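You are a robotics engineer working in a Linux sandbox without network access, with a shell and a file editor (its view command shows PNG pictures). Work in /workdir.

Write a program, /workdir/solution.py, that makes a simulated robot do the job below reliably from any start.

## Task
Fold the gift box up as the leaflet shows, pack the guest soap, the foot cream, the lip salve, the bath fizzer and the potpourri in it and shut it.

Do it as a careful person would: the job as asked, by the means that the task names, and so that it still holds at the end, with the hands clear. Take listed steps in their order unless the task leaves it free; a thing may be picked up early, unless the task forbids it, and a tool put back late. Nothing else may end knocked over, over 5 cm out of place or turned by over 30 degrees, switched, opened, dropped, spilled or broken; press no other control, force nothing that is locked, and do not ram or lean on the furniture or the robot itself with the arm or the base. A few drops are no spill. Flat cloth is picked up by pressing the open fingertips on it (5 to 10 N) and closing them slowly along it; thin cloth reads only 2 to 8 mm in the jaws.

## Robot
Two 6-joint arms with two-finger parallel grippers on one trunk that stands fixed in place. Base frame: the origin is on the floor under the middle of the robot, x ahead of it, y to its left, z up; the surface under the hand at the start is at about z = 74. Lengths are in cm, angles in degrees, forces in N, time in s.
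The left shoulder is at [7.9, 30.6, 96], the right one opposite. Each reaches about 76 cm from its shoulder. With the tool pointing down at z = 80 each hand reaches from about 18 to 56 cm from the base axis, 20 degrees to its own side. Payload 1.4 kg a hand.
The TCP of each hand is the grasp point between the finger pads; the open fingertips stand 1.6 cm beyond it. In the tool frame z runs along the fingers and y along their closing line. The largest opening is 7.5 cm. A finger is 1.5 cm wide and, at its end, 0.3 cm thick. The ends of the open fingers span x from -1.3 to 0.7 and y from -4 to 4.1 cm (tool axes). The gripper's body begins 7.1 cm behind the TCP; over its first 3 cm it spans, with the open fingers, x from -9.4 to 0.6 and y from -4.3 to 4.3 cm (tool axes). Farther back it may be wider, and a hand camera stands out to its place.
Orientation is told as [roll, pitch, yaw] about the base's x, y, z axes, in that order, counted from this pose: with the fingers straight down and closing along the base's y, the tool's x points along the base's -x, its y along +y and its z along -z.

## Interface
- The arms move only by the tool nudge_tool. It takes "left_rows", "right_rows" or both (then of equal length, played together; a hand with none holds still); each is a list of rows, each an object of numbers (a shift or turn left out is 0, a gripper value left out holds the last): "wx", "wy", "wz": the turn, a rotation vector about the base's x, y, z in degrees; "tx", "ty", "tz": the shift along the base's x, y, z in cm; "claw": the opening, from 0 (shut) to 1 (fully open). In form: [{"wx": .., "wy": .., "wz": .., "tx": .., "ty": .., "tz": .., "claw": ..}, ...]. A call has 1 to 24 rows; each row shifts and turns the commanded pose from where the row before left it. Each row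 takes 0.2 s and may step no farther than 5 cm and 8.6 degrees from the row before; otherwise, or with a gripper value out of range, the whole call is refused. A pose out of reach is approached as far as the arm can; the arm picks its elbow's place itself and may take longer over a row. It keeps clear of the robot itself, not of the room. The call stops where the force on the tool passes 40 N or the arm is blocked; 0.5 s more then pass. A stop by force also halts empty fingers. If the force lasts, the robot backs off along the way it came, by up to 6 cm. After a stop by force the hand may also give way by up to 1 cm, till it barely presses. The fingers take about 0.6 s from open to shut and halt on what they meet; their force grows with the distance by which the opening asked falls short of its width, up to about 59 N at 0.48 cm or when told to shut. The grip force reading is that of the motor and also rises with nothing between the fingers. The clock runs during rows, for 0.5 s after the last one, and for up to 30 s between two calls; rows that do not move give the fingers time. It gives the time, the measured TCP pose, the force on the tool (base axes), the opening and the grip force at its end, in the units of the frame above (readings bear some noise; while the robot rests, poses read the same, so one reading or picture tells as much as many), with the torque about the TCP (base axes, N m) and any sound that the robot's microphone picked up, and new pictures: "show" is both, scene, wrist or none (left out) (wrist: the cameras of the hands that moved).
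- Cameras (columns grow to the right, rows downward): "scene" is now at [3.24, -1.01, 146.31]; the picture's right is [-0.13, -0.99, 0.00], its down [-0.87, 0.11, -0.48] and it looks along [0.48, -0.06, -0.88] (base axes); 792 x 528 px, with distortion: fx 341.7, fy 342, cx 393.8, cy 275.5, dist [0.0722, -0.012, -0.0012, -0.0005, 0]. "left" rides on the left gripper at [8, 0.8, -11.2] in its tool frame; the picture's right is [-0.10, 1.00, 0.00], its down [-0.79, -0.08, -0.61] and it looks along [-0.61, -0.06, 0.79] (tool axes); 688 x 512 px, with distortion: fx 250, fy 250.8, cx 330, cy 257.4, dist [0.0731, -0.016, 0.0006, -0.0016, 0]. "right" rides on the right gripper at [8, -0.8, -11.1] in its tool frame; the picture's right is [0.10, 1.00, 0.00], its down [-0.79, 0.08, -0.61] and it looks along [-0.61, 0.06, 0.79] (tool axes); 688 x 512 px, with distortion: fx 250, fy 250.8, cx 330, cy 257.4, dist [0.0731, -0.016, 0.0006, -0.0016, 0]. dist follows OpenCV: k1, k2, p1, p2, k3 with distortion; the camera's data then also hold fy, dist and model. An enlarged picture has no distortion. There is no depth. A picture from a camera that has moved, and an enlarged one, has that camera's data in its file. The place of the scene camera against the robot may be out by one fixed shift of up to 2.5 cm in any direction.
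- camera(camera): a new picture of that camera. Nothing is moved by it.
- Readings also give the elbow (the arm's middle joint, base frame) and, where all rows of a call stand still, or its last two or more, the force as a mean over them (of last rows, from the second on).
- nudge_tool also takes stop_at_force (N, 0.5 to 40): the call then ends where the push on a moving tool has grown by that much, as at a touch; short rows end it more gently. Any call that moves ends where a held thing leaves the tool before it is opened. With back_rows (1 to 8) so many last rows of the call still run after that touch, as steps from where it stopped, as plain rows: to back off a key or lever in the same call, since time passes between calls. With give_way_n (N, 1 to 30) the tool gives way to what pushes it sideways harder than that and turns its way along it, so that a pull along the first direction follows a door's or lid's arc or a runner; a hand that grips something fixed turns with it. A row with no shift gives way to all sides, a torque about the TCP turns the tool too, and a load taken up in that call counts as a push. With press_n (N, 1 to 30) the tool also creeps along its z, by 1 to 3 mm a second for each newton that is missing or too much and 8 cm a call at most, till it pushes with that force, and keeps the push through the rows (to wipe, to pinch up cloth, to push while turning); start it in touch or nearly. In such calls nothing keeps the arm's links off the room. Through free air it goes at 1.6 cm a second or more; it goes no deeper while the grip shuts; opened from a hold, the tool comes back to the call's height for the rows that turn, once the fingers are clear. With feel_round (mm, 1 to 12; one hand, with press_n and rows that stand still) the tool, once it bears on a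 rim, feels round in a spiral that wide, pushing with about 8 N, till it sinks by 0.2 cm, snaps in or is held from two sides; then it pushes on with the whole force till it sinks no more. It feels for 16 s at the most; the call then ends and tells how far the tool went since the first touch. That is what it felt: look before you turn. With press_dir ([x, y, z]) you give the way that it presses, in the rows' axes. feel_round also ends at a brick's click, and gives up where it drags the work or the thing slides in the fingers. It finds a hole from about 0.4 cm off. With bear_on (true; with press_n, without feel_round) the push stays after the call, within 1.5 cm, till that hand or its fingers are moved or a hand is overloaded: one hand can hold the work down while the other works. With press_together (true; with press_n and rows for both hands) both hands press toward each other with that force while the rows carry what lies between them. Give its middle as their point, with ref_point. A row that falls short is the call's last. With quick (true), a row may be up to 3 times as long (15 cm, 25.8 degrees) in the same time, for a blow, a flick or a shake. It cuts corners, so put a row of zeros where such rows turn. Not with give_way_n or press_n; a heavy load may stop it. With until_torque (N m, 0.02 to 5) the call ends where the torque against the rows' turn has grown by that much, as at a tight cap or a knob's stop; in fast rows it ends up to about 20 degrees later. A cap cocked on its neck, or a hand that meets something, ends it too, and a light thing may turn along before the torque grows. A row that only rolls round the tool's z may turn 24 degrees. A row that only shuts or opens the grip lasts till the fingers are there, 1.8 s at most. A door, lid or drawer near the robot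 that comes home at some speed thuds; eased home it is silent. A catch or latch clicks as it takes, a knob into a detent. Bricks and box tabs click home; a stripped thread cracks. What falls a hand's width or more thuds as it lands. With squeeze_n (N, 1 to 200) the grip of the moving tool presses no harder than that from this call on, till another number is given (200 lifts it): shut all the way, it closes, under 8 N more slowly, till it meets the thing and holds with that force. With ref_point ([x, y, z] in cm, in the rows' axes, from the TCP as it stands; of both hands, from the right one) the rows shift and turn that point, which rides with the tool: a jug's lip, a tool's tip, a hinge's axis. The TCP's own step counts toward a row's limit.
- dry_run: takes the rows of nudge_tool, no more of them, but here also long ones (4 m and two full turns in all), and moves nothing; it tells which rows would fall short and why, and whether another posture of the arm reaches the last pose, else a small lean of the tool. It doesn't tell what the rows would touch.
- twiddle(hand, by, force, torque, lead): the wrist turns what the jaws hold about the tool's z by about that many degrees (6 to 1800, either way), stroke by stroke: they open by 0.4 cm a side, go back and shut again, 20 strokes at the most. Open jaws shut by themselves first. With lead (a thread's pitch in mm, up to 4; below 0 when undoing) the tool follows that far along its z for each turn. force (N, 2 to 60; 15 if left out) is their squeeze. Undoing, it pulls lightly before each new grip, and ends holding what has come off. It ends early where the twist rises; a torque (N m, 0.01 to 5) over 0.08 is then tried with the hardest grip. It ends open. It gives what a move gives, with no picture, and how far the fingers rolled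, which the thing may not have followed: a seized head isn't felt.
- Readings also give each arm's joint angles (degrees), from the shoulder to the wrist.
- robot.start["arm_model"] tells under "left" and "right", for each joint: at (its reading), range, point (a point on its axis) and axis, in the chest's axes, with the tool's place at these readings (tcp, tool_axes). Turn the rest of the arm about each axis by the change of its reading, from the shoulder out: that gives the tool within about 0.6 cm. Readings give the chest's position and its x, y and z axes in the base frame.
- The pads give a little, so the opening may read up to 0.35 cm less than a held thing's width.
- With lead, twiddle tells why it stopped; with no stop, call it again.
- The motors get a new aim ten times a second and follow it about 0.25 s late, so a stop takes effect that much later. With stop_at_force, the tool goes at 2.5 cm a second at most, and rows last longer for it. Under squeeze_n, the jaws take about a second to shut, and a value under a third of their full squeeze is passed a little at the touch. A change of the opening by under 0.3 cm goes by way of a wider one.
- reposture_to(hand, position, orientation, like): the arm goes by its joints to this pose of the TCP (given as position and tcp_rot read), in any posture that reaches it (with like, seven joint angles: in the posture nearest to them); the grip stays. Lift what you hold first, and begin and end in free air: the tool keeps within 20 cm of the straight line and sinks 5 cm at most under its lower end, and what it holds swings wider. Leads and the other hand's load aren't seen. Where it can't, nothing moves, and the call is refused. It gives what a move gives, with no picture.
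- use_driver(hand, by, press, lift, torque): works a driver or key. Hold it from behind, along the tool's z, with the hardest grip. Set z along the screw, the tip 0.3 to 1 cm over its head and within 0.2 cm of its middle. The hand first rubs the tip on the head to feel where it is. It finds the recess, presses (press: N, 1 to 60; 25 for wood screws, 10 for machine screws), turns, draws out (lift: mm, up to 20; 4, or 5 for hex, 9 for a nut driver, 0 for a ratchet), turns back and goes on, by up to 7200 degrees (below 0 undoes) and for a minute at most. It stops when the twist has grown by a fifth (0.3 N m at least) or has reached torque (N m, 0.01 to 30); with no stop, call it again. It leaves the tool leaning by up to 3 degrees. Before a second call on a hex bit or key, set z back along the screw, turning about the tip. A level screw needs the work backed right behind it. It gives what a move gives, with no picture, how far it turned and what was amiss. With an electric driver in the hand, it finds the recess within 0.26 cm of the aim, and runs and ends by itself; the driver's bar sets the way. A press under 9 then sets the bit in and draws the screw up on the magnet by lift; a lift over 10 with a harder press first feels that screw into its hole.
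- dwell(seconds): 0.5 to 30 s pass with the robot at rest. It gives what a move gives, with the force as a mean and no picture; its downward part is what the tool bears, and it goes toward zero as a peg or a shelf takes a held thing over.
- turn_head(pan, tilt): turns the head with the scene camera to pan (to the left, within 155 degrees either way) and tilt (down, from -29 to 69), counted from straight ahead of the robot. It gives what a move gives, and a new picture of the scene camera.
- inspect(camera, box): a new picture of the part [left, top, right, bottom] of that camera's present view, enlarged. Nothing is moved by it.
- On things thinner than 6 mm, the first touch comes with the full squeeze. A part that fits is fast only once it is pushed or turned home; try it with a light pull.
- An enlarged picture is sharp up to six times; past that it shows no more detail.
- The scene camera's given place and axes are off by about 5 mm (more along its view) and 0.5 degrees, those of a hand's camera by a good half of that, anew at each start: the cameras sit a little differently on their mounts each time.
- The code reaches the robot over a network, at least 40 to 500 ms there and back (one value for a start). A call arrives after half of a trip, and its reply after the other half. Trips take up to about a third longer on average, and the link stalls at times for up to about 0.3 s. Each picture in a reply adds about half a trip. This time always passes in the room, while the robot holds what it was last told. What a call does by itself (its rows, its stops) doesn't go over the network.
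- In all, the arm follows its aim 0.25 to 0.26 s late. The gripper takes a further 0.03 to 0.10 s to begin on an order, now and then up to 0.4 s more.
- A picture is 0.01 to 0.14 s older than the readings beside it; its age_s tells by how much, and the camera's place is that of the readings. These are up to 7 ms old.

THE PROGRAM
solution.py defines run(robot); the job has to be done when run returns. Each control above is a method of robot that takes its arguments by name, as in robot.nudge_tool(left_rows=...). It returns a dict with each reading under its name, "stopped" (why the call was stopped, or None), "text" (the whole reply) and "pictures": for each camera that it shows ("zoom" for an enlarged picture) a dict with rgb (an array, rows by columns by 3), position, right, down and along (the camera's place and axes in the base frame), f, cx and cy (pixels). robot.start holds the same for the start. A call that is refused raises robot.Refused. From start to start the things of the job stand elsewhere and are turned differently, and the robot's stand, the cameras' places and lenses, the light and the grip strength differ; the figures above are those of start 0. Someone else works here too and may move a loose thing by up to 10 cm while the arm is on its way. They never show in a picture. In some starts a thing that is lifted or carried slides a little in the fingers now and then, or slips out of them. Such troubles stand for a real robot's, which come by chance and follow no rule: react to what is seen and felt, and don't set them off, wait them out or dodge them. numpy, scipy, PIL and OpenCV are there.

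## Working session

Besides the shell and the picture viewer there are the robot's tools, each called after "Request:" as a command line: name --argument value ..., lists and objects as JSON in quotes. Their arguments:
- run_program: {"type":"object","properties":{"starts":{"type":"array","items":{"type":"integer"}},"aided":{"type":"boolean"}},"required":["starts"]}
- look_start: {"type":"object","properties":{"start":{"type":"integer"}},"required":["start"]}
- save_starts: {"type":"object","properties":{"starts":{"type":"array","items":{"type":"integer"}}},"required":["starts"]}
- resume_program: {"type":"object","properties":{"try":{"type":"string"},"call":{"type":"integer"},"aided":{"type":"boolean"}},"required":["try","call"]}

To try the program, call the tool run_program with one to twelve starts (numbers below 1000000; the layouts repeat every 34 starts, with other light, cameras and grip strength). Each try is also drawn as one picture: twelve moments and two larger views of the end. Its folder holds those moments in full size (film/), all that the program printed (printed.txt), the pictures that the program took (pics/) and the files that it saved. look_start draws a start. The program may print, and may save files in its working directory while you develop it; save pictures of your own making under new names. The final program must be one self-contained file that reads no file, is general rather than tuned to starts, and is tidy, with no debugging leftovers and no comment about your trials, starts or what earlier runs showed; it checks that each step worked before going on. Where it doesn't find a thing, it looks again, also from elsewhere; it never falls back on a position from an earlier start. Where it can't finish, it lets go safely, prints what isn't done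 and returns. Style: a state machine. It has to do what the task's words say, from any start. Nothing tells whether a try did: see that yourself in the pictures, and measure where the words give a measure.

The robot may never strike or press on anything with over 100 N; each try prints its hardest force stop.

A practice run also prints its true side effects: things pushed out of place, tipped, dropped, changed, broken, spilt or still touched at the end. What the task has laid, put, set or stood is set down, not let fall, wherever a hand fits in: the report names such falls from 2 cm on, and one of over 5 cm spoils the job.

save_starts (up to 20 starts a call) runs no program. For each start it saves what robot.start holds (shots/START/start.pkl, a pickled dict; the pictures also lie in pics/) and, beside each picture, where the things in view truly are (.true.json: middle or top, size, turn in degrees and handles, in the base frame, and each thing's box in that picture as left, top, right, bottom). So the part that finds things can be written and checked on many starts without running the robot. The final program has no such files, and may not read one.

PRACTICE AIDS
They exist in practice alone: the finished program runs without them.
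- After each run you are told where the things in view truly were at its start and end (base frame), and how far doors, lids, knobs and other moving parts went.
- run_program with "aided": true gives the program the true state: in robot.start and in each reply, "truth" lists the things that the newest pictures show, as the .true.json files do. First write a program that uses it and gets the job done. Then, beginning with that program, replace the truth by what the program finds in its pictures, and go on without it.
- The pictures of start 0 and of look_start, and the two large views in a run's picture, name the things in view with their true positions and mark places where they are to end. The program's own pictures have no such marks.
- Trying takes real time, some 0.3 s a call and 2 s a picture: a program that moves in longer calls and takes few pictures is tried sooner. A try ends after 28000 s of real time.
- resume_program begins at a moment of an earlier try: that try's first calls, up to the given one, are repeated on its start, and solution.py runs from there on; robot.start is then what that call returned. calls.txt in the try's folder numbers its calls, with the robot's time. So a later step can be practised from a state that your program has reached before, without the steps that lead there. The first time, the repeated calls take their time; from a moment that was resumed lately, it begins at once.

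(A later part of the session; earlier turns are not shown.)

```bash
cd /workdir; sed -n '/=== square_sides/,$p' runs/080_start59/log.txt | cut -c1-170 | grep -v 'back_off\|release\|rise:' | head -90
```

```text
=== square_sides call 135 t 282
[138] LOOK [37.4 2. -0.3] err [2.1 0.3 0.7] share 0.59
MEAS Ns:70/77? Nfe:-4/-1 Nbe:2/-1 Fs:84/77? Ffe:3/-1? Fbe:-4/-1?
[142] push_over:100 r[-12.2 -4.1 8.5] e[-0. -0.1 0.3] F[1 0 1] w0.00
[143] push_over:101 r[-6.2 -4. 2.6] e[-0.1 -0. 0.5] F[-11 -3 17] w0.00 Ns=145 Nfe=-22 Nbe=-22
[144] push_over:103 Ns=158 Nfe=-70 Nbe=-70
[145] push_over:104 r[-10.5 -3.9 10.2] e[-0. 0.1 -0.1] F[0 -3 -2] w0.00 Ns=94 Nfe=-38 Nbe=-38
=== square_sides call 146 t 323
[148] LOOK [37.3 1.9 -0.4] err [2. 0.3 0.6] share 0.64
MEAS Ns:87/94? Nfe:-10/-38 Nbe:-36/-38 Fs:83/77? Ffe:2/-1? Fbe:-3/-1?
[152] push_over:100 l[11.1 4. 8.4] e[-0. -0. 0.1] F[-6 3 0] w0.00
[153] push_over:101 l[6.1 4.4 1.7] e[0. 0.4 -0.3] F[11 -1 9] w0.00 Fs=138 Ffe=-6 Fbe=-6
[154] push_over:103 box[35.2 1.7 -1.] Ffe=-8 Fbe=-8
[155] push_over:104 l[10.5 4.2 9.9] e[0. 0.2 -0.3] F[-1 0 -3] w0.00 Fs=82 Ffe=-1 Fbe=-1
=== square_sides call 156 t 363
[159] LOOK [36.8 2. -0.8] err [1.6 0.3 0.2] share 0.59
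MEAS Ns:91/94? Nfe:-36/-38 Nbe:-36/-38 Fs:84/82? Ffe:-1/-1? Fbe:-2/-1?
=== ears call 159 t 368
[161] LOOK [36.8 2. -0.8] err [1.6 0.3 0.2] share 0.92
MEAS Ns:91/94? Nfe:-36/-38 Nbe:-36/-38 Fs:84/82? Ffe:0/-1? Fbe:-2/-1?
[165] LOOK [36.8 2. -0.8] err [1.6 0.3 0.2] share 0.87
[166] turn_ear:117 l[9.6 13.4 9.] e[0.2 0. 0.] F[-7 3 0] w4.52
[167] turn_ear:118 l[9.5 13.3 3.2] e[0.1 -0.1 0.1] F[1 1 3] w4.52
[168] grip:110 l[8.6 13.4 3.] e[-0. -0.1 -0.1] F[5 -2 0] w0.20 box[35.3 1.7 -1.]
[169] turn_ear:120 l[4.3 6.7 3.] F[-4 2 -1] w0.22 Fs=89 Fbe=116
[170] turn_ear:120 l[6.8 4.5 2.9] e[-0.3 -0. -0.2] F[-1 0 0] w0.22 box[35.2 1.7 -1.] Fbe=158
[171] turn_ear:121
[172] turn_ear:122 l[3.9 8.8 3.] e[-0.2 0.1 -0.1] F[7 -3 -1] w0.20 Fbe=92
[175] LOOK [36.8 2. -0.8] err [1.6 0.3 0.2] share 0.84
[176] turn_ear:117 l[-10.9 11.1 9.1] e[0. -0.1 0.1] F[1 1 1] w4.52
[177] turn_ear:118 l[-10.1 11.1 2.9] e[0.8 -0.1 0.] F[1 1 1] w4.52 Ns=99 Nbe=-32
[178] grip:110 l[-8.2 11.5 3.] e[-0.6 -0.4 0.1] F[-5 -2 0] w0.20 box[35.2 2. -1.] Ns=91 Nbe=21
[179] turn_ear:120 l[-7.6 6.7 3.] e[-0.4 0.9 0.1] r[1 2 3] F[5 -1 2] w0.20 Nbe=150
[180] turn_ear:121
[181] turn_ear:122 l[-6.2 9. 2.9] e[-0.9 0.3 0.] F[2 -3 -1] w0.20 Nbe=93
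=== ears call 184 t 450
[186] LOOK [36.8 2.3 -1.1] err [1.6 0.3 -0.1] share 0.83
MEAS Ns:89/91? Nfe:-36/-38 Nbe:91/88 Fs:83/82? Ffe:0/-1? Fbe:93/92?
[190] LOOK [36.8 2.3 -1.1] err [1.6 0.3 -0.1] share 0.86
[191] turn_ear:117 r[9.3 -13.2 9.1] e[-0. 0.2 0.1] F[-9 -5 0] w4.52
[192] turn_ear:118 r[9.2 -13.1 3.2] e[-0.1 0.3 0.1] F[0 0 1] w4.52
[193] grip:110 r[8.8 -13.2 3.1] e[0.1 0.2 -0.] F[6 3 -1] w0.20 box[35.3 1.9 -1.] Fs=90
[194] turn_ear:120 r[4.8 -6.7 3.] F[-1 0 -1] w0.22 Ffe=116
[195] turn_ear:120 r[7.1 -4.7 3.] e[-0. -0.2 -0.1] r[0 -1 3] F[-4 -4 0] w0.22 box[35.2 1.9 -1.] Ffe=156
[196] turn_ear:121
[197] turn_ear:122 r[4.3 -8.7 3.] e[0.2 -0. -0.1] F[-1 -1 1] w0.20 Ffe=92
[200] LOOK [36.7 2.2 -1.4] err [1.5 0.3 -0.4] share 0.85
[201] turn_ear:117 r[-11. -11. 9.1] e[-0.1 0.2 0.1] F[1 -1 1] w4.52
[202] turn_ear:118 r[-11.9 -11.1 4.9] e[-1. 0.1 2.] F[-4 -7 24] w4.44 Ns=81
[203] grip:110 r[-9.6 -10.4 4.8] e[-2. 1.5 1.9] r[5 5 2] F[-7 -1 15] w0.00
PRINT ears: the card is not in the jaws
=== ears call 211 t 525
[213] LOOK [36.7 2.2 -1.3] err [1.5 0.3 -0.3] share 0.85
MEAS Ns:90/92? Nfe:-30/-30 Nbe:92/88 Fs:84/83? Ffe:91/92? Fbe:93/92?
[217] LOOK [36.7 2.2 -1.3] err [1.5 0.3 -0.3] share 0.86
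[218] turn_ear:117 r[-10.6 -11.4 9.1] e[0.1 -0. 0.1] F[3 1 2] w4.50
[219] turn_ear:118 r[-10.8 -11.2 5.] e[-0.1 0.2 2.1] F[-2 -8 26] w4.44
[220] grip:110 r[-9.3 -10.6 4.8] e[-1.8 1.3 1.9] r[4 4 2] F[-6 -3 15] w0.00 box[35.1 1.9 -1.] Ns=81 Nfe=-32
PRINT ears: the card is not in the jaws
=== ears call 228 t 564
[230] LOOK [36.7 2.2 -1.4] err [1.6 0.3 -0.4] share 0.92
MEAS Ns:90/92? Nfe:-30/-30 Nbe:91/88 Fs:84/83? Ffe:91/92? Fbe:92/92?
[234] LOOK [36.7 2.2 -1.3] err [1.6 0.3 -0.3] share 0.86
[235] turn_ear:117 r[-10.8 -11.1 9.2] e[-0.1 0.3 0.2] F[1 0 1] w4.50
[236] turn_ear:118 r[-11. -11.2 5.] e[-0.3 0.2 2.1] F[-4 -7 26] w4.44
[237] grip:110 r[-9.5 -10.6 4.8] e[-2. 1.3 1.9] r[4 5 1] F[-7 -2 15] w0.00 Ns=80
PRINT ears: the card is not in the jaws
=== ears call 245 t 603
[247] LOOK [36.7 2.2 -1.5] err [1.6 0.3 -0.5] share 0.89
MEAS Ns:88/89? Nfe:-30/-30 Nbe:91/88 Fs:84/83? Ffe:91/92? Fbe:92/91?
[251] LOOK [36.7 2.2 -1.4] err [1.6 0.3 -0.4] share 0.86
[252] turn_ear:117 r[-10.9 -11.2 9.] e[-0.3 0.2 0.] F[-2 -1 1] w4.50
[253] turn_ear:118 r[-11.2 -11.2 5.] e[-0.5 0.2 2.1] F[-4 -7 24] w4.44
[254] grip:110 r[-9.4 -10.6 4.8] e[-1.8 1.3 1.9] r[4 4 1] F[-6 -2 15] w0.00 Ns=80
PRINT ears: the card is not in the jaws
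=== ears call 262 t 642
[264] LOOK [36.6 2.3 -1.3] err [1.5 0.3 -0.3] share 0.92
MEAS Ns:90/92? Nfe:-30/-30 Nbe:91/88 Fs:84/83? Ffe:91/92? Fbe:92/91?
[268] LOOK [36.6 2.3 -1.3] err [1.5 0.3 -0.3] share 0.86
[269] turn_ear:117 r[-10.9 -11.2 9.1] e[-0.2 0.2 0.1] F[1 1 2] w4.50
[270] turn_ear:118 r[-11.1 -11.2 5.] e[-0.4 0.2 2.1] F[-3 -7 24] w4.44
[271] grip:110 r[-9.6 -10.6 4.8] e[-2.1 1.4 1.9] r[4 5 2] F[-7 -1 14] w0.00 Ns=80
PRINT ears: the card is not in the jaws
=== ears call 279 t 681
[281] LOOK [36.6 2.3 -1.5] err [1.5 0.3 -0.5] share 0.93
MEAS Ns:89/91? Nfe:-29/-30 Nbe:91/88 Fs:84/83? Ffe:91/92? Fbe:92/91?
[285] LOOK [36.6 2.3 -1.4] err [1.5 0.3 -0.4] share 0.85
[286] turn_ear:117 r[-10.9 -11.3 9.2] e[-0.3 0.2 0.2] F[3 1 1] w4.50
[287] turn_ear:118 r[-11.1 -11.2 5.] e[-0.5 0.2 2.1] F[-4 -7 25] w4.44
[288] grip:110 r[-9.5 -10.6 4.8] e[-2. 1.3 1.9] r[3 5 1] F[-5 -3 15] w0.00 Ns=81
```

```bash
cd /workdir; sed -n '/=== pack/,$p' runs/080_start56/log.txt | cut -c1-150 | grep  'soap\|===\|False\|tuck\|press_lid\|MEAS\|lower_lid\|leave' | grep -v 'fly:' | head -90; ls runs/080_start59/pics | grep zoom | grep png | tr '\n' ' '; grep -c LOOK runs/080_start59/log.txt;  grep 'LOOK\|CAL\|tips' runs/080_start59/log.txt | head -20 | cut -c1-120
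```

```text
=== pack call 389 t 891
[395] FIND soap scene [63.8 -34.4] err [0.4 -0.6] 0
=== pack call 410 t 922
[416] FIND soap scene [63.8 -34.4] err [0.4 -0.6] 0
=== pack call 432 t 957
[438] FIND soap scene [63.8 -34.4] err [0.4 -0.6] 0
[450] FIND izzer hand False
=== pack call 454 t 990
[460] FIND soap scene [63.8 -34.4] err [0.4 -0.6] 0
PLAN guest soap right across 0 lean 25 head 46 -> [42.2 -2.7] box[5. -3.3] 90 cpu 0.0
[464] FIND soap hand [65.5 -33.5] err [2.1 0.3] 0
[466] FIND soap hand [65.7 -33.5] err [2.3 0.3] 0
=== pack call 467 t 1008
[473] FIND soap scene [63.8 -34.4] err [0.4 -0.6] 0
PLAN guest soap right across 0 lean 25 head 46 -> [42.2 -2.7] box[5. -3.3] 90 cpu 0.0
[477] FIND soap hand [66.5 -33.1] err [3.1 0.7] 2
=== pack call 478 t 1021
[484] FIND soap scene [63.8 -34.4] err [0.4 -0.6] 0
PLAN guest soap right across 0 lean 25 head 46 -> [42.2 -2.7] box[5. -3.3] 90 cpu 0.0
[488] FIND soap hand [66. -33.3] err [2.6 0.5] 0
=== pack call 489 t 1034
[495] FIND soap scene [63.8 -34.4] err [0.4 -0.6] 0
PLAN guest soap right across 0 lean 25 head 46 -> [42.2 -2.7] box[5. -3.3] 90 cpu 0.0
[499] FIND soap hand [65.3 -33.6] err [1.9 0.2] 0
[501] FIND soap hand [65.9 -33.4] err [2.5 0.4] 0
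=== pack call 502 t 1051
[508] FIND soap scene [63.8 -34.4] err [0.4 -0.6] 0
PLAN guest soap right across 0 lean 25 head 46 -> [42.2 -2.7] box[5. -3.3] 90 cpu 0.0
[512] FIND soap hand [65.1 -33.6] err [1.7 0.2] 0
[514] FIND soap hand [65.6 -33.5] err [2.2 0.3] 0
[517] transfer:119 r[65.1 -33.6 1.6] e[-0.4 -0.1 -1.1] F[1 0 -2] w3.95 soap[62.7 -33.8 75.4]46t2
[521] FIND soap hand [42.1 -3.] err [0.4 0.4] 0
[522] set_down:181 r[4.9 -3.6 2.4] e[-0.1 -0.4 -0.1] F[1 0 2] w3.95 soap[41.6 -3.5 76.9]89t1
[523] set_down:182 r[4.8 -3.6 0.8] e[-0.2 -0.4 -0.2] F[-5 -3 3] w3.95 soap[41.6 -3.5 75.3]89t1
=== pack call 525 t 1087
[531] FIND soap scene [42.2 -4.3] err [0.4 -0.7] 0
PLAN guest soap right across 0 lean 10 head 88 -> [42.8 -2.8] box[5. -3.3] 91 cpu 0.0
[534] FIND soap hand [42.2 -3.1] err [0.4 0.5] -88
[536] FIND soap hand [42.1 -2.5] err [0.3 1.1] -86
[537] straddle:138 r[4.3 -3.2 1.] e[-0. -0.3 0.2] F[-1 1 4] w6.35 box[37.5 1.1 2.] soap[42. -3.6 75.3]90
[538] transfer:114 r[42.1 -2.7 0.6] e[0. -0.2 -0.2] F[2 2 2] w3.95 soap[41.7 -3.7 75.3]93
[539] transfer:119 r[41.8 -3. 2.1] e[-0.3 -0.5 -0.7] F[0 0 -3] w3.95 soap[41.3 -4. 76.7]93t1
[543] FIND soap hand False
[544] set_down:181 r[4.9 -3.5 2.3] e[-0.1 -0.2 -0.] F[1 0 2] w3.95 soap[42.2 -3.8 77.]92
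[545] set_down:182 r[4.9 -3.5 0.6] e[-0.1 -0.2 -0.2] F[-5 -3 2] w3.95 soap[42.1 -3.8 75.3]92
=== pack call 547 t 1119
[553] FIND soap scene [42.7 -4.5] err [0.4 -0.7] 1
[569] set_down:184 r[-2.4 -4.9 3.6] e[-0.2 -0.1 -0.2] F[0 0 -2] w4.05 box[37.5 0.5 4.] ourri[41.3 4.8 75.3]-176 izzer[33.4 4.6 75.3]-94 soap[42.2 -4.2
=== pack call 570 t 1154
[576] FIND soap scene [42.6 -4.9] err [0.4 -0.7] 0
=== shut call 577 t 1158
MEAS bw:32/39 lid:42/35 Nw:91/88 Fw:82/89 flap:49/47
[585] lower_lid:285 l[0.2 20.2 6.4] e[0.2 0.2 0.1] F[-1 -1 1] w7.45
[586] lower_lid:286 l[-0.4 8. 7.] e[-0.4 -0.3 0.2] F[-1 3 -2] w7.45 r[-0.6 -9.4 2.9] e[-0.6 0.4 -0.1] F[-3 -2 1] w0.00 box[37.5 0.2 4.] bw=84 lid=45 s
[587] lower_lid:288 l[-0.3 6.8 5.9] e[-0.3 -0.3 -0.1] F[-1 2 -2] w7.45 bw=90 lid=64
[588] lower_lid:289
[589] lower_lid:292 l[-0.3 7.1 5.7] e[-0.3 0. -0.3] F[-1 0 0] w7.47 r[-0.1 -17.2 4.7] e[-0.1 -0.1 -0.3] F[-1 1 -4] w0.00 lid=67 cream[35. -5. 75.3]5
[591] lower_lid:295 l[-0.3 7.4 5.6] e[-0.3 0.3 -0.4] F[4 -1 0] w7.47 r[0. -13.3 6.8] e[0. -0.3 -0.1] F[-6 -3 0] w0.00
[592] tuck_flap:301 l[-0. 6.6 6.6] e[-0. -0.4 0.6] F[1 6 2] w7.45 r[0. -6.6 6.1] e[0. 0. -0.] F[4 -5 1] w0.00 box[37.5 0.1 4.] bw=88 lid=63 flap=107
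[593] tuck_flap:303 l[-0. 6.6 6.6] e[-0. 0.2 1.5] r[-3 2 0] F[-5 14 15] w7.42 r[-0.1 -7.6 5.1] e[-0.1 -0.3 -0.2] F[1 -4 2] w0.00 box[37.6 0. 4.] bw=90
[594] tuck_flap:304 l[-0.1 5.5 5.1] e[-0.1 -0.8 0.3] F[-2 2 8] w7.50 r[-0.4 -9.6 5.6] e[-0.4 0.4 -0.9] F[4 6 -6] w0.00 box[37.5 -1.5 2.]t1 bw=87 lid=8
[595] tuck_flap:305 l[-0. 5.6 4.9] e[-0. -0.7 0.2] F[-1 1 7] w7.50 r[-0. -6.3 10.8] e[-0. -0.3 -0.2] F[-5 -3 0] w0.00 box[37.5 -1.7 2.] flap=90 salve[
[596] tuck_flap:306 r[-0. -6.2 6.7] e[-0. -0.2 0.3] F[3 1 6] w0.00
[597] press_lid:311 r[-0.1 -6.2 6.4] e[-0.1 -0.2 1.] F[-3 -3 16] w0.00
[598] press_lid:312
[599] leave_box:315 l[-0. 31.8 14.8] e[-0. 0. 0.1] F[-3 -4 -1] w7.45
=== shut call 600 t 1228
MEAS bw:85/87? lid:90/88? Nw:81/88? Fw:57/89? flap:67/90
=== END done call 602 t 1232 Ns=89 Fs=89 Nfe=90 Ffe=90 Nbe=89 Fbe=89 fw=89 top=86 in=94 bw=87 lid=88 Nw=88 Fw=89 flap=90
003_zoom.png 005_zoom.png 030_zoom.png 031_zoom.png 056_zoom.png 057_zoom.png 080_zoom.png 081_zoom.png 102_zoom.png 104_zoom.png 110_zoom.png 113_zoom.png 116_zoom.png 117_zoom.png 141_zoom.png 142_zoom.png 148_zoom.png 149_zoom.png 169_zoom.png 170_zoom.png 182_zoom.png 194_zoom.png 195_zoom.png 197_zoom.png 202_zoom.png 213_zoom.png 226_zoom.png 230_zoom.png 242_zoom.png 256_zoom.png 260_zoom.png 274_zoom.png 278_zoom.png 292_zoom.png 297_zoom.png 310_zoom.png 315_zoom.png 328_zoom.png 333_zoom.png 30
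[5] LOOK [41.2 -11.6 23.9] err [1.6 0.2 -0.1] share 0.90
tips None [-0.3, 0.04, 0.62]
[24] LOOK [41.2 -11.6 23.9] err [1.6 0.2 -0.1] share 0.90
CAL left True 8 rms [0.11, 0.11, 0.1, 0.28, 0.33, 0.18] shift [1.8 0.3 0.1]
[25] LOOK [41.2 -11.6 23.9] err [1.6 0.2 -0.1] share 0.90
tips None [-0.14, -0.21, 0.09]
[44] LOOK [41.2 -11.6 23.9] err [1.6 0.2 -0.1] share 0.90
CAL right True 8 rms [0.08, 0.21, 0.11, 0.4, 0.24, 0.23] shift [1.5 0.5 0.2]
[83] LOOK [41.2 -11.6 23.9] err [1.6 0.2 -0.1] share 0.90
[88] LOOK [41.5 -2.1 6.5] err [1.5 0.3 0.5] share 0.77
[90] LOOK [41.5 -0.1 1.7] err [1.5 0.3 -0.3] share 0.79
[93] LOOK [41.5 -0.1 1.7] err [1.5 0.3 -0.3] share 0.89
[94] LOOK [41.5 -0.1 1.6] err [1.5 0.3 -0.4] share 0.90
[114] LOOK [37.5 -1.1 2.8] err [2.1 0.3 0.8] share 0.51
[120] LOOK [34.9 2.5 -0.9] err [1.5 0.4 0.1] share 0.59
[138] LOOK [37.4 2. -0.3] err [2.1 0.3 0.7] share 0.59
[148] LOOK [37.3 1.9 -0.4] err [2. 0.3 0.6] share 0.64
[159] LOOK [36.8 2. -0.8] err [1.6 0.3 0.2] share 0.59
[161] LOOK [36.8 2. -0.8] err [1.6 0.3 0.2] share 0.92
[165] LOOK [36.8 2. -0.8] err [1.6 0.3 0.2] share 0.87
```

```bash
cd /workdir && ls && wc -l *.py
```

```text
__pycache__
bench.py
build.py
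cl.sh
dev.py
dm.py
ed.py
ends.py
folding.py
job.py
kin.py
last.sh
lg.sh
lid.sh
mk.sh
mock.py
mont.py
motion.py
old
packing.py
pics
pl.py
runs
sec.sh
sh.sh
shots
sight.py
solution.py
start0
t.py
tm.py
tp.py
vis.py
   123 bench.py
     3 build.py
   123 dev.py
    14 dm.py
     6 ed.py
    12 ends.py
   316 folding.py
   383 job.py
     5 kin.py
    81 mock.py
    14 mont.py
   322 motion.py
   226 packing.py
    11 pl.py
   350 sight.py
  1714 solution.py
    11 t.py
    24 tm.py
    10 tp.py
    12 vis.py
  3760 total
```

```bash
cd /workdir && cat packing.py
```

```text
from bench import *


# ---------------------------------------------------------------- the things to pack

GRIP_HEIGHT = .35


class Grip:
    """A way to hold an item: the fingers lean toward the heading, and the jaws close across it."""

    def __init__(self, item, across, lean):
        self.item, self.across, self.lean = item, across, lean
        self.width = item.size[1 if across % 180 == 0 else 0]
        self.rise = UP * (GRIP_HEIGHT + .9 * sind(lean))

    def axes(self, heading):
        way = between(X, Y, heading)
        return tool_axes(between(-UP, way, self.lean), -way)

    def hand_room(self, spots, heading, opening, obstacles):
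        """For each spot, how far the nearest obstacle is from the fingers and the camera."""
        points = (obstacles - (spots + self.rise)[:, None]) @ self.axes(heading)
        x, y, height = points[..., 0], abs(points[..., 1]), -points[..., 2]
        fingers = np.maximum.reduce([-height, x - .95, (-1 - .9 * height - x) * .74,
                                     y - np.minimum(opening / 2 + .3 + .025 * height ** 2, 4.8)])
        return np.minimum(fingers, np.linalg.norm(points - CAMERA, axis=-1) - 2.8).min(1)

    def item_room(self, spots, heading, obstacles):
        """For each spot, how far the nearest obstacle is from the item."""
        points = ((obstacles - spots[:, None]) @ turn(UP * (heading - self.across)))[..., :2]
        if self.item.round:
            return np.linalg.norm(points, axis=-1).min(1) - self.width / 2
        return (abs(points) - self.item.size[:2] / 2).max(-1).min(1)


class Packing(Bench):
    """Finds, picks up and sets down the five items."""

    def seek(self, item):
        """Look for an item where it was, then with the arms out of the way and the head turned."""
        if item.centre is not None and self.spot_in(item, self.eyes.close(item.centre[None], 65), item.centre):
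            return
        self.park()
        if not any(self.spot_in(item, self.eyes.wide(pan)) for pan in PANS):
            raise Trouble(f'the {item.name} is not to be seen')

    def spot_in(self, item, picture, near=None):
        """Find an item in the box, where a wall may hide a part of it, or on the table."""
        boxed = near is not None and self.over_base(near)
        return boxed and item.find(picture, TABLE + CARD, near, 4, 1.3) or item.find(picture, TABLE, near)

    def over_base(self, point):
        return abs(self.box.local(point)[:2]).max() < HALF_WIDTH

    def is_packed(self, item):
        """Whether it lies in the box, clear of where the wings and the flap come down."""
        rim = self.box.local(item.rim())
        return abs(rim[:, 0]).max() < 7.9 + item.leeway and abs(rim[:, 1] - .5).max() < 8.2 + item.leeway

    def obstacles(self, item):
        """Points on the other items and on those parts of the card that stand up."""
        card = self.box.at(Shape(self.angles).surface())
        others = [other.centre + (other.rim() - other.centre) * share + UP * z
                  for other in self.items if other is not item for share, z in ((1, 1), (1, other.size[2]), (.5, other.size[2]))]
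        return np.concatenate([card[card[:, 2] > TABLE + 1], *others])

    def plan(self, arm, item, spots, costs, lengthwise, leans, room):
        """The best grip, its heading, and the spot and heading for setting down, or None."""
        obstacles, picks = np.vstack([self.obstacles(item), self.leaflet]), []
        acrosses = [0] if item.round else [0, 180] if item.size[0] > 6.2 else [0, 90, 180, 270]
        for across, lean in itertools.product(acrosses, leans):
            grip = Grip(item, across, lean)
            for skew in range(0, 360, 15) if item.round else (0, -12, 12, -24, 24):
                heading = item.yaw + across + skew
                straight = between(X, Y, heading) @ arm.outward(item.centre)
                free = grip.hand_room(item.centre[None], heading, grip.width + 1.6, obstacles)[0]
                if straight > -.3 and free > -.4:
                    cost = lean / 60 - straight / 2 - min(free, 1.2) + grip.width / 5 + (0 if item.round else abs(skew) / 15)
                    picks.append((cost, heading, grip))
        settings = {}
        for spare, (_, heading, grip) in itertools.product((1.5, 0), sorted(picks, key=lambda pick: pick[0])):
            if arm.reaches(item.centre + grip.rise, grip.axes(heading), spare):
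                if grip not in settings:
                    settings[grip] = self.setting(arm, grip, spots, costs, lengthwise, room, obstacles)
                if settings[grip]:
                    return grip, heading, *settings[grip]
        return None

    def setting(self, arm, grip, spots, costs, lengthwise, room, obstacles):
        """The best spot and heading for setting an item down from this grip, or None."""
        obstacles = obstacles[((obstacles > spots.min(0) - 18) & (obstacles < spots.max(0) + 18)).all(1)]
        obstacles = np.vstack([obstacles, ZERO])
        headings = np.arange(0, 360, 15) if lengthwise is None else bearing(lengthwise) + grip.across + np.array([0, 180])
        choices = []
        for heading in headings:
            straight = between(X, Y, heading) @ arm.outward(spots.mean(0))
            if straight > (.6 if lengthwise is None else -.2):
                free = np.minimum(grip.item_room(spots, heading, obstacles[obstacles[:, 2] < TABLE + 9]),
                                  grip.hand_room(spots, heading, grip.width + .6, obstacles))
                choices += [(cost - min(gap, room) - straight, heading, spot)
                            for spot, cost, gap in zip(spots, costs, free) if gap > room / 3 - .3]
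        for _, heading, spot in sorted(choices, key=lambda choice: choice[0])[:150]:
            if arm.reaches(spot + grip.rise, grip.axes(heading)):
                return spot, heading
        return None

    def transfer(self, arm, grip, heading, spot, last_heading):
        """Pick an item up and set it down."""
        item, seen, obstacles = grip.item, grip.item.centre, self.obstacles(grip.item)
        if not self.straddle(arm, grip, heading, obstacles):
            self.rise(arm, 9)
            return
        self.move({arm: [Aim(width=0)] + 5 * [STAY]}, squeeze_n=20)
        if abs(arm.opening - item.size[2]) < .4 and item.round:
            self.lay_flat(arm, item)
        self.check_grip(arm, grip.width - .7 if item.round else 1.5, grip.width + 1, item.name)
        try:
            self.move({arm: [Aim(arm.tip + 2 * UP)]}, step=1)
            self.set_down(arm, grip, spot, last_heading, obstacles)
        except Trouble:
            if arm.holds:
                self.set_down(arm, grip, seen, heading, obstacles)
            raise

    def straddle(self, arm, grip, heading, obstacles):
        """Lower the open jaws round an item, as long as the hand's camera shows it where it had been seen."""
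        item, seen, yaw, sought_twice = grip.item, grip.item.centre, grip.item.yaw, grip.item.doubted
        opening = grip.width + 1.6
        room = grip.hand_room(seen[None], heading, opening, np.vstack([obstacles, self.leaflet]))[0]
        self.fly(arm, seen + 8 * UP, grip.axes(heading), min(OPEN, opening + np.clip(room, -.6, 1.6)), obstacles)
        for high, low, step in ((6, 2.5, 2), (2.5, 0, .7)):
            item.doubted = not self.spot_in(item, self.eyes.hand(arm), seen) and not sought_twice
            spin = 0 if item.round else (item.yaw - yaw + 45) % 90 - 45
            if item.doubted or np.linalg.norm(item.centre - seen) > 2 or abs(spin) > 12:
                return False
            tip = item.centre + grip.rise
            self.move({arm: [Aim(tip + high * UP, grip.axes(heading + spin)), Aim(tip + low * UP)]}, step=step)
            if arm.seen_tip[2] - arm.tip[2] > 1.1:
                raise Trouble(f'the fingers do not get down to the {item.name}')
        return True

    def lay_flat(self, arm, item):
        """Tip over a disc that stands on its edge in the jaws, so that the face in view comes up."""
        way = arm.R[:, 1] * np.sign(arm.R[:, 1] @ arm.tip)
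        self.move({arm: [Aim(arm.tip + .7 * UP, turn(45 * np.cross(UP, way)) @ arm.R)]}, swing=4)
        self.release(arm, 5, 6)
        raise Trouble(f'the {item.name} stood on its edge')

    def draw_in(self, arm, item):
        """Slide an item that no grip gets at toward the shoulder, with the fingertips hooked over its top edge."""
        def hook():
            rim = item.rim()
            normals = map(unit, np.cross(np.roll(rim, -1, 0) - np.roll(rim, 1, 0), UP))
            behind = [point + 1.5 * normal + 1.3 * UP for point, normal in zip(rim, normals) if normal @ way > .45]
            for tip, lean in itertools.product(sorted(behind, key=lambda tip: abs((tip - item.centre) @ inward)), range(30, 60, 4)):
                R = tool_axes(between(-UP, way, lean), inward)
                if arm.reaches(tip, R, 0):
                    return tip, R
            raise Trouble(f'the {item.name} is out of reach')

        way = arm.outward(item.centre)
        inward, pull = np.cross(way, UP) * arm.side, way * np.clip((item.centre - arm.chain.root) @ way - 60, 5, 10)
        tip, R = hook()
        self.fly(arm, tip + 4.5 * UP, R, 0, self.obstacles(item))
        item.find(self.eyes.hand(arm), TABLE, item.centre, 2)
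        tip, R = hook()
        self.move({arm: [Aim(tip + 2 * UP, R), Aim(tip), Aim(force=-2 * UP), Aim(tip - pull)]}, step=.5)
        item.centre = item.centre - pull
        self.rise(arm, 9)

    def set_down(self, arm, grip, spot, heading, obstacles):
        """Bring the held item to the spot, making up for where it sits in the jaws, and let go once it stands."""
        item, tip, R = grip.item, spot + grip.rise, grip.axes(heading)
        self.fly(arm, tip + UP * (7.5 if self.over_base(spot) else 2), R, 0, obstacles, (item.size[0] - 4) / 2)
        slide = ZERO
        if grip.lean <= 25 and item.find(self.eyes.hand(arm), arm.seen_tip[2] - grip.rise[2], arm.seen_tip, 3):
            way = between(X, Y, heading)
            slide = way * np.clip((item.centre - arm.seen_tip) @ way, -2, 2)
        tip = tip - slide
        self.move({arm: [Aim(arm.tip - slide), Aim(tip + 1.5 * UP)]}, step=1.2)
        self.move({arm: [Aim(tip), Aim(force=-2 * UP), STAY, Aim(force=ZERO)]}, step=.4)
        arm.holds = False
        self.move({arm: [Aim(width=arm.opening + 1.1), STAY, STAY, STAY, Aim(tip + 3 * UP)]}, step=1)
        item.centre, item.yaw = spot, heading - grip.across
        self.rise(arm, 9)

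    def fly(self, arm, tip, R, width, obstacles, hang=0):
        """Travel to a pose in front of the leaflet, and no higher than it takes to clear what lies on the way."""
        def drawn_in(point):
            way = arm.outward(point)
            return point - way * max(0, point[0] - CLEAR_AHEAD) / way[0]

        def raised(point):
            return np.r_[point[:2], max(level, point[2])]

        poses = [arm.chain.forward(q)[:2] for q in np.linspace(arm.q, arm.chain.posture(tip, R)[0], 14)[1:-1]]
        poses += [(drawn_in(at), turned) for at, turned in poses]
        level = max(obstacles[np.linalg.norm((obstacles - at - turned @ part)[:, :2], axis=1) < 6.5, 2].max(initial=TABLE)
                    - (turned @ part)[2] + below for at, turned in poses for part, below in ((ZERO, 2.8 + hang), (CAMERA, 4)))
        if np.linalg.norm(raised(drawn_in(arm.tip)) - arm.tip) > .1:
            self.move({arm: [Aim(raised(arm.tip)), Aim(raised(drawn_in(arm.tip)))]}, step=2.5)
        self.travel({arm: Aim(raised(drawn_in(tip)), R, width)})
        if np.linalg.norm(arm.tip - tip) > .1:
            self.move({arm: [Aim(raised(tip)), Aim(tip)]}, step=2.5)

    def set_aside(self, arm, item, spots):
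        """Move an item to the nearest free one of these spots on the table."""
        costs = np.linalg.norm(spots - item.centre, axis=1) / 15
        plan = len(spots) and self.plan(arm, item, spots, costs, None, (0, 10, 20, 25, 30, 35, 40, 44, 48), 3.5)
        if plan:
            self.transfer(arm, *plan)
        elif item.centre[0] > self.edge + 25:
            self.draw_in(arm, item)
        else:
            raise Trouble(f'no way to move the {item.name}')

    def plan_packing(self, item):
        spots = grid(np.arange(-6, 6.1, .5), np.arange(-6, 6.1, .5), 0) + item.spot % .5
        half = item.size[:2] / 2 if item.lengthwise is not Y else item.size[1::-1] / 2
        spots = spots[(abs(spots[:, :2] - [.2, .4]) + half < 6.95).all(1)]
        lengthwise = None if item.round else self.box.axes @ item.lengthwise
        off = np.linalg.norm(spots - item.spot, axis=1)
        plans = (self.plan(self.fore, item, self.box.at(spots[off < reach]), .6 * off[off < reach], lengthwise, (10, 15, 20, 25), .8)
                 for reach in (.8, 1.6, 15))
        return next(filter(None, plans), None)
```

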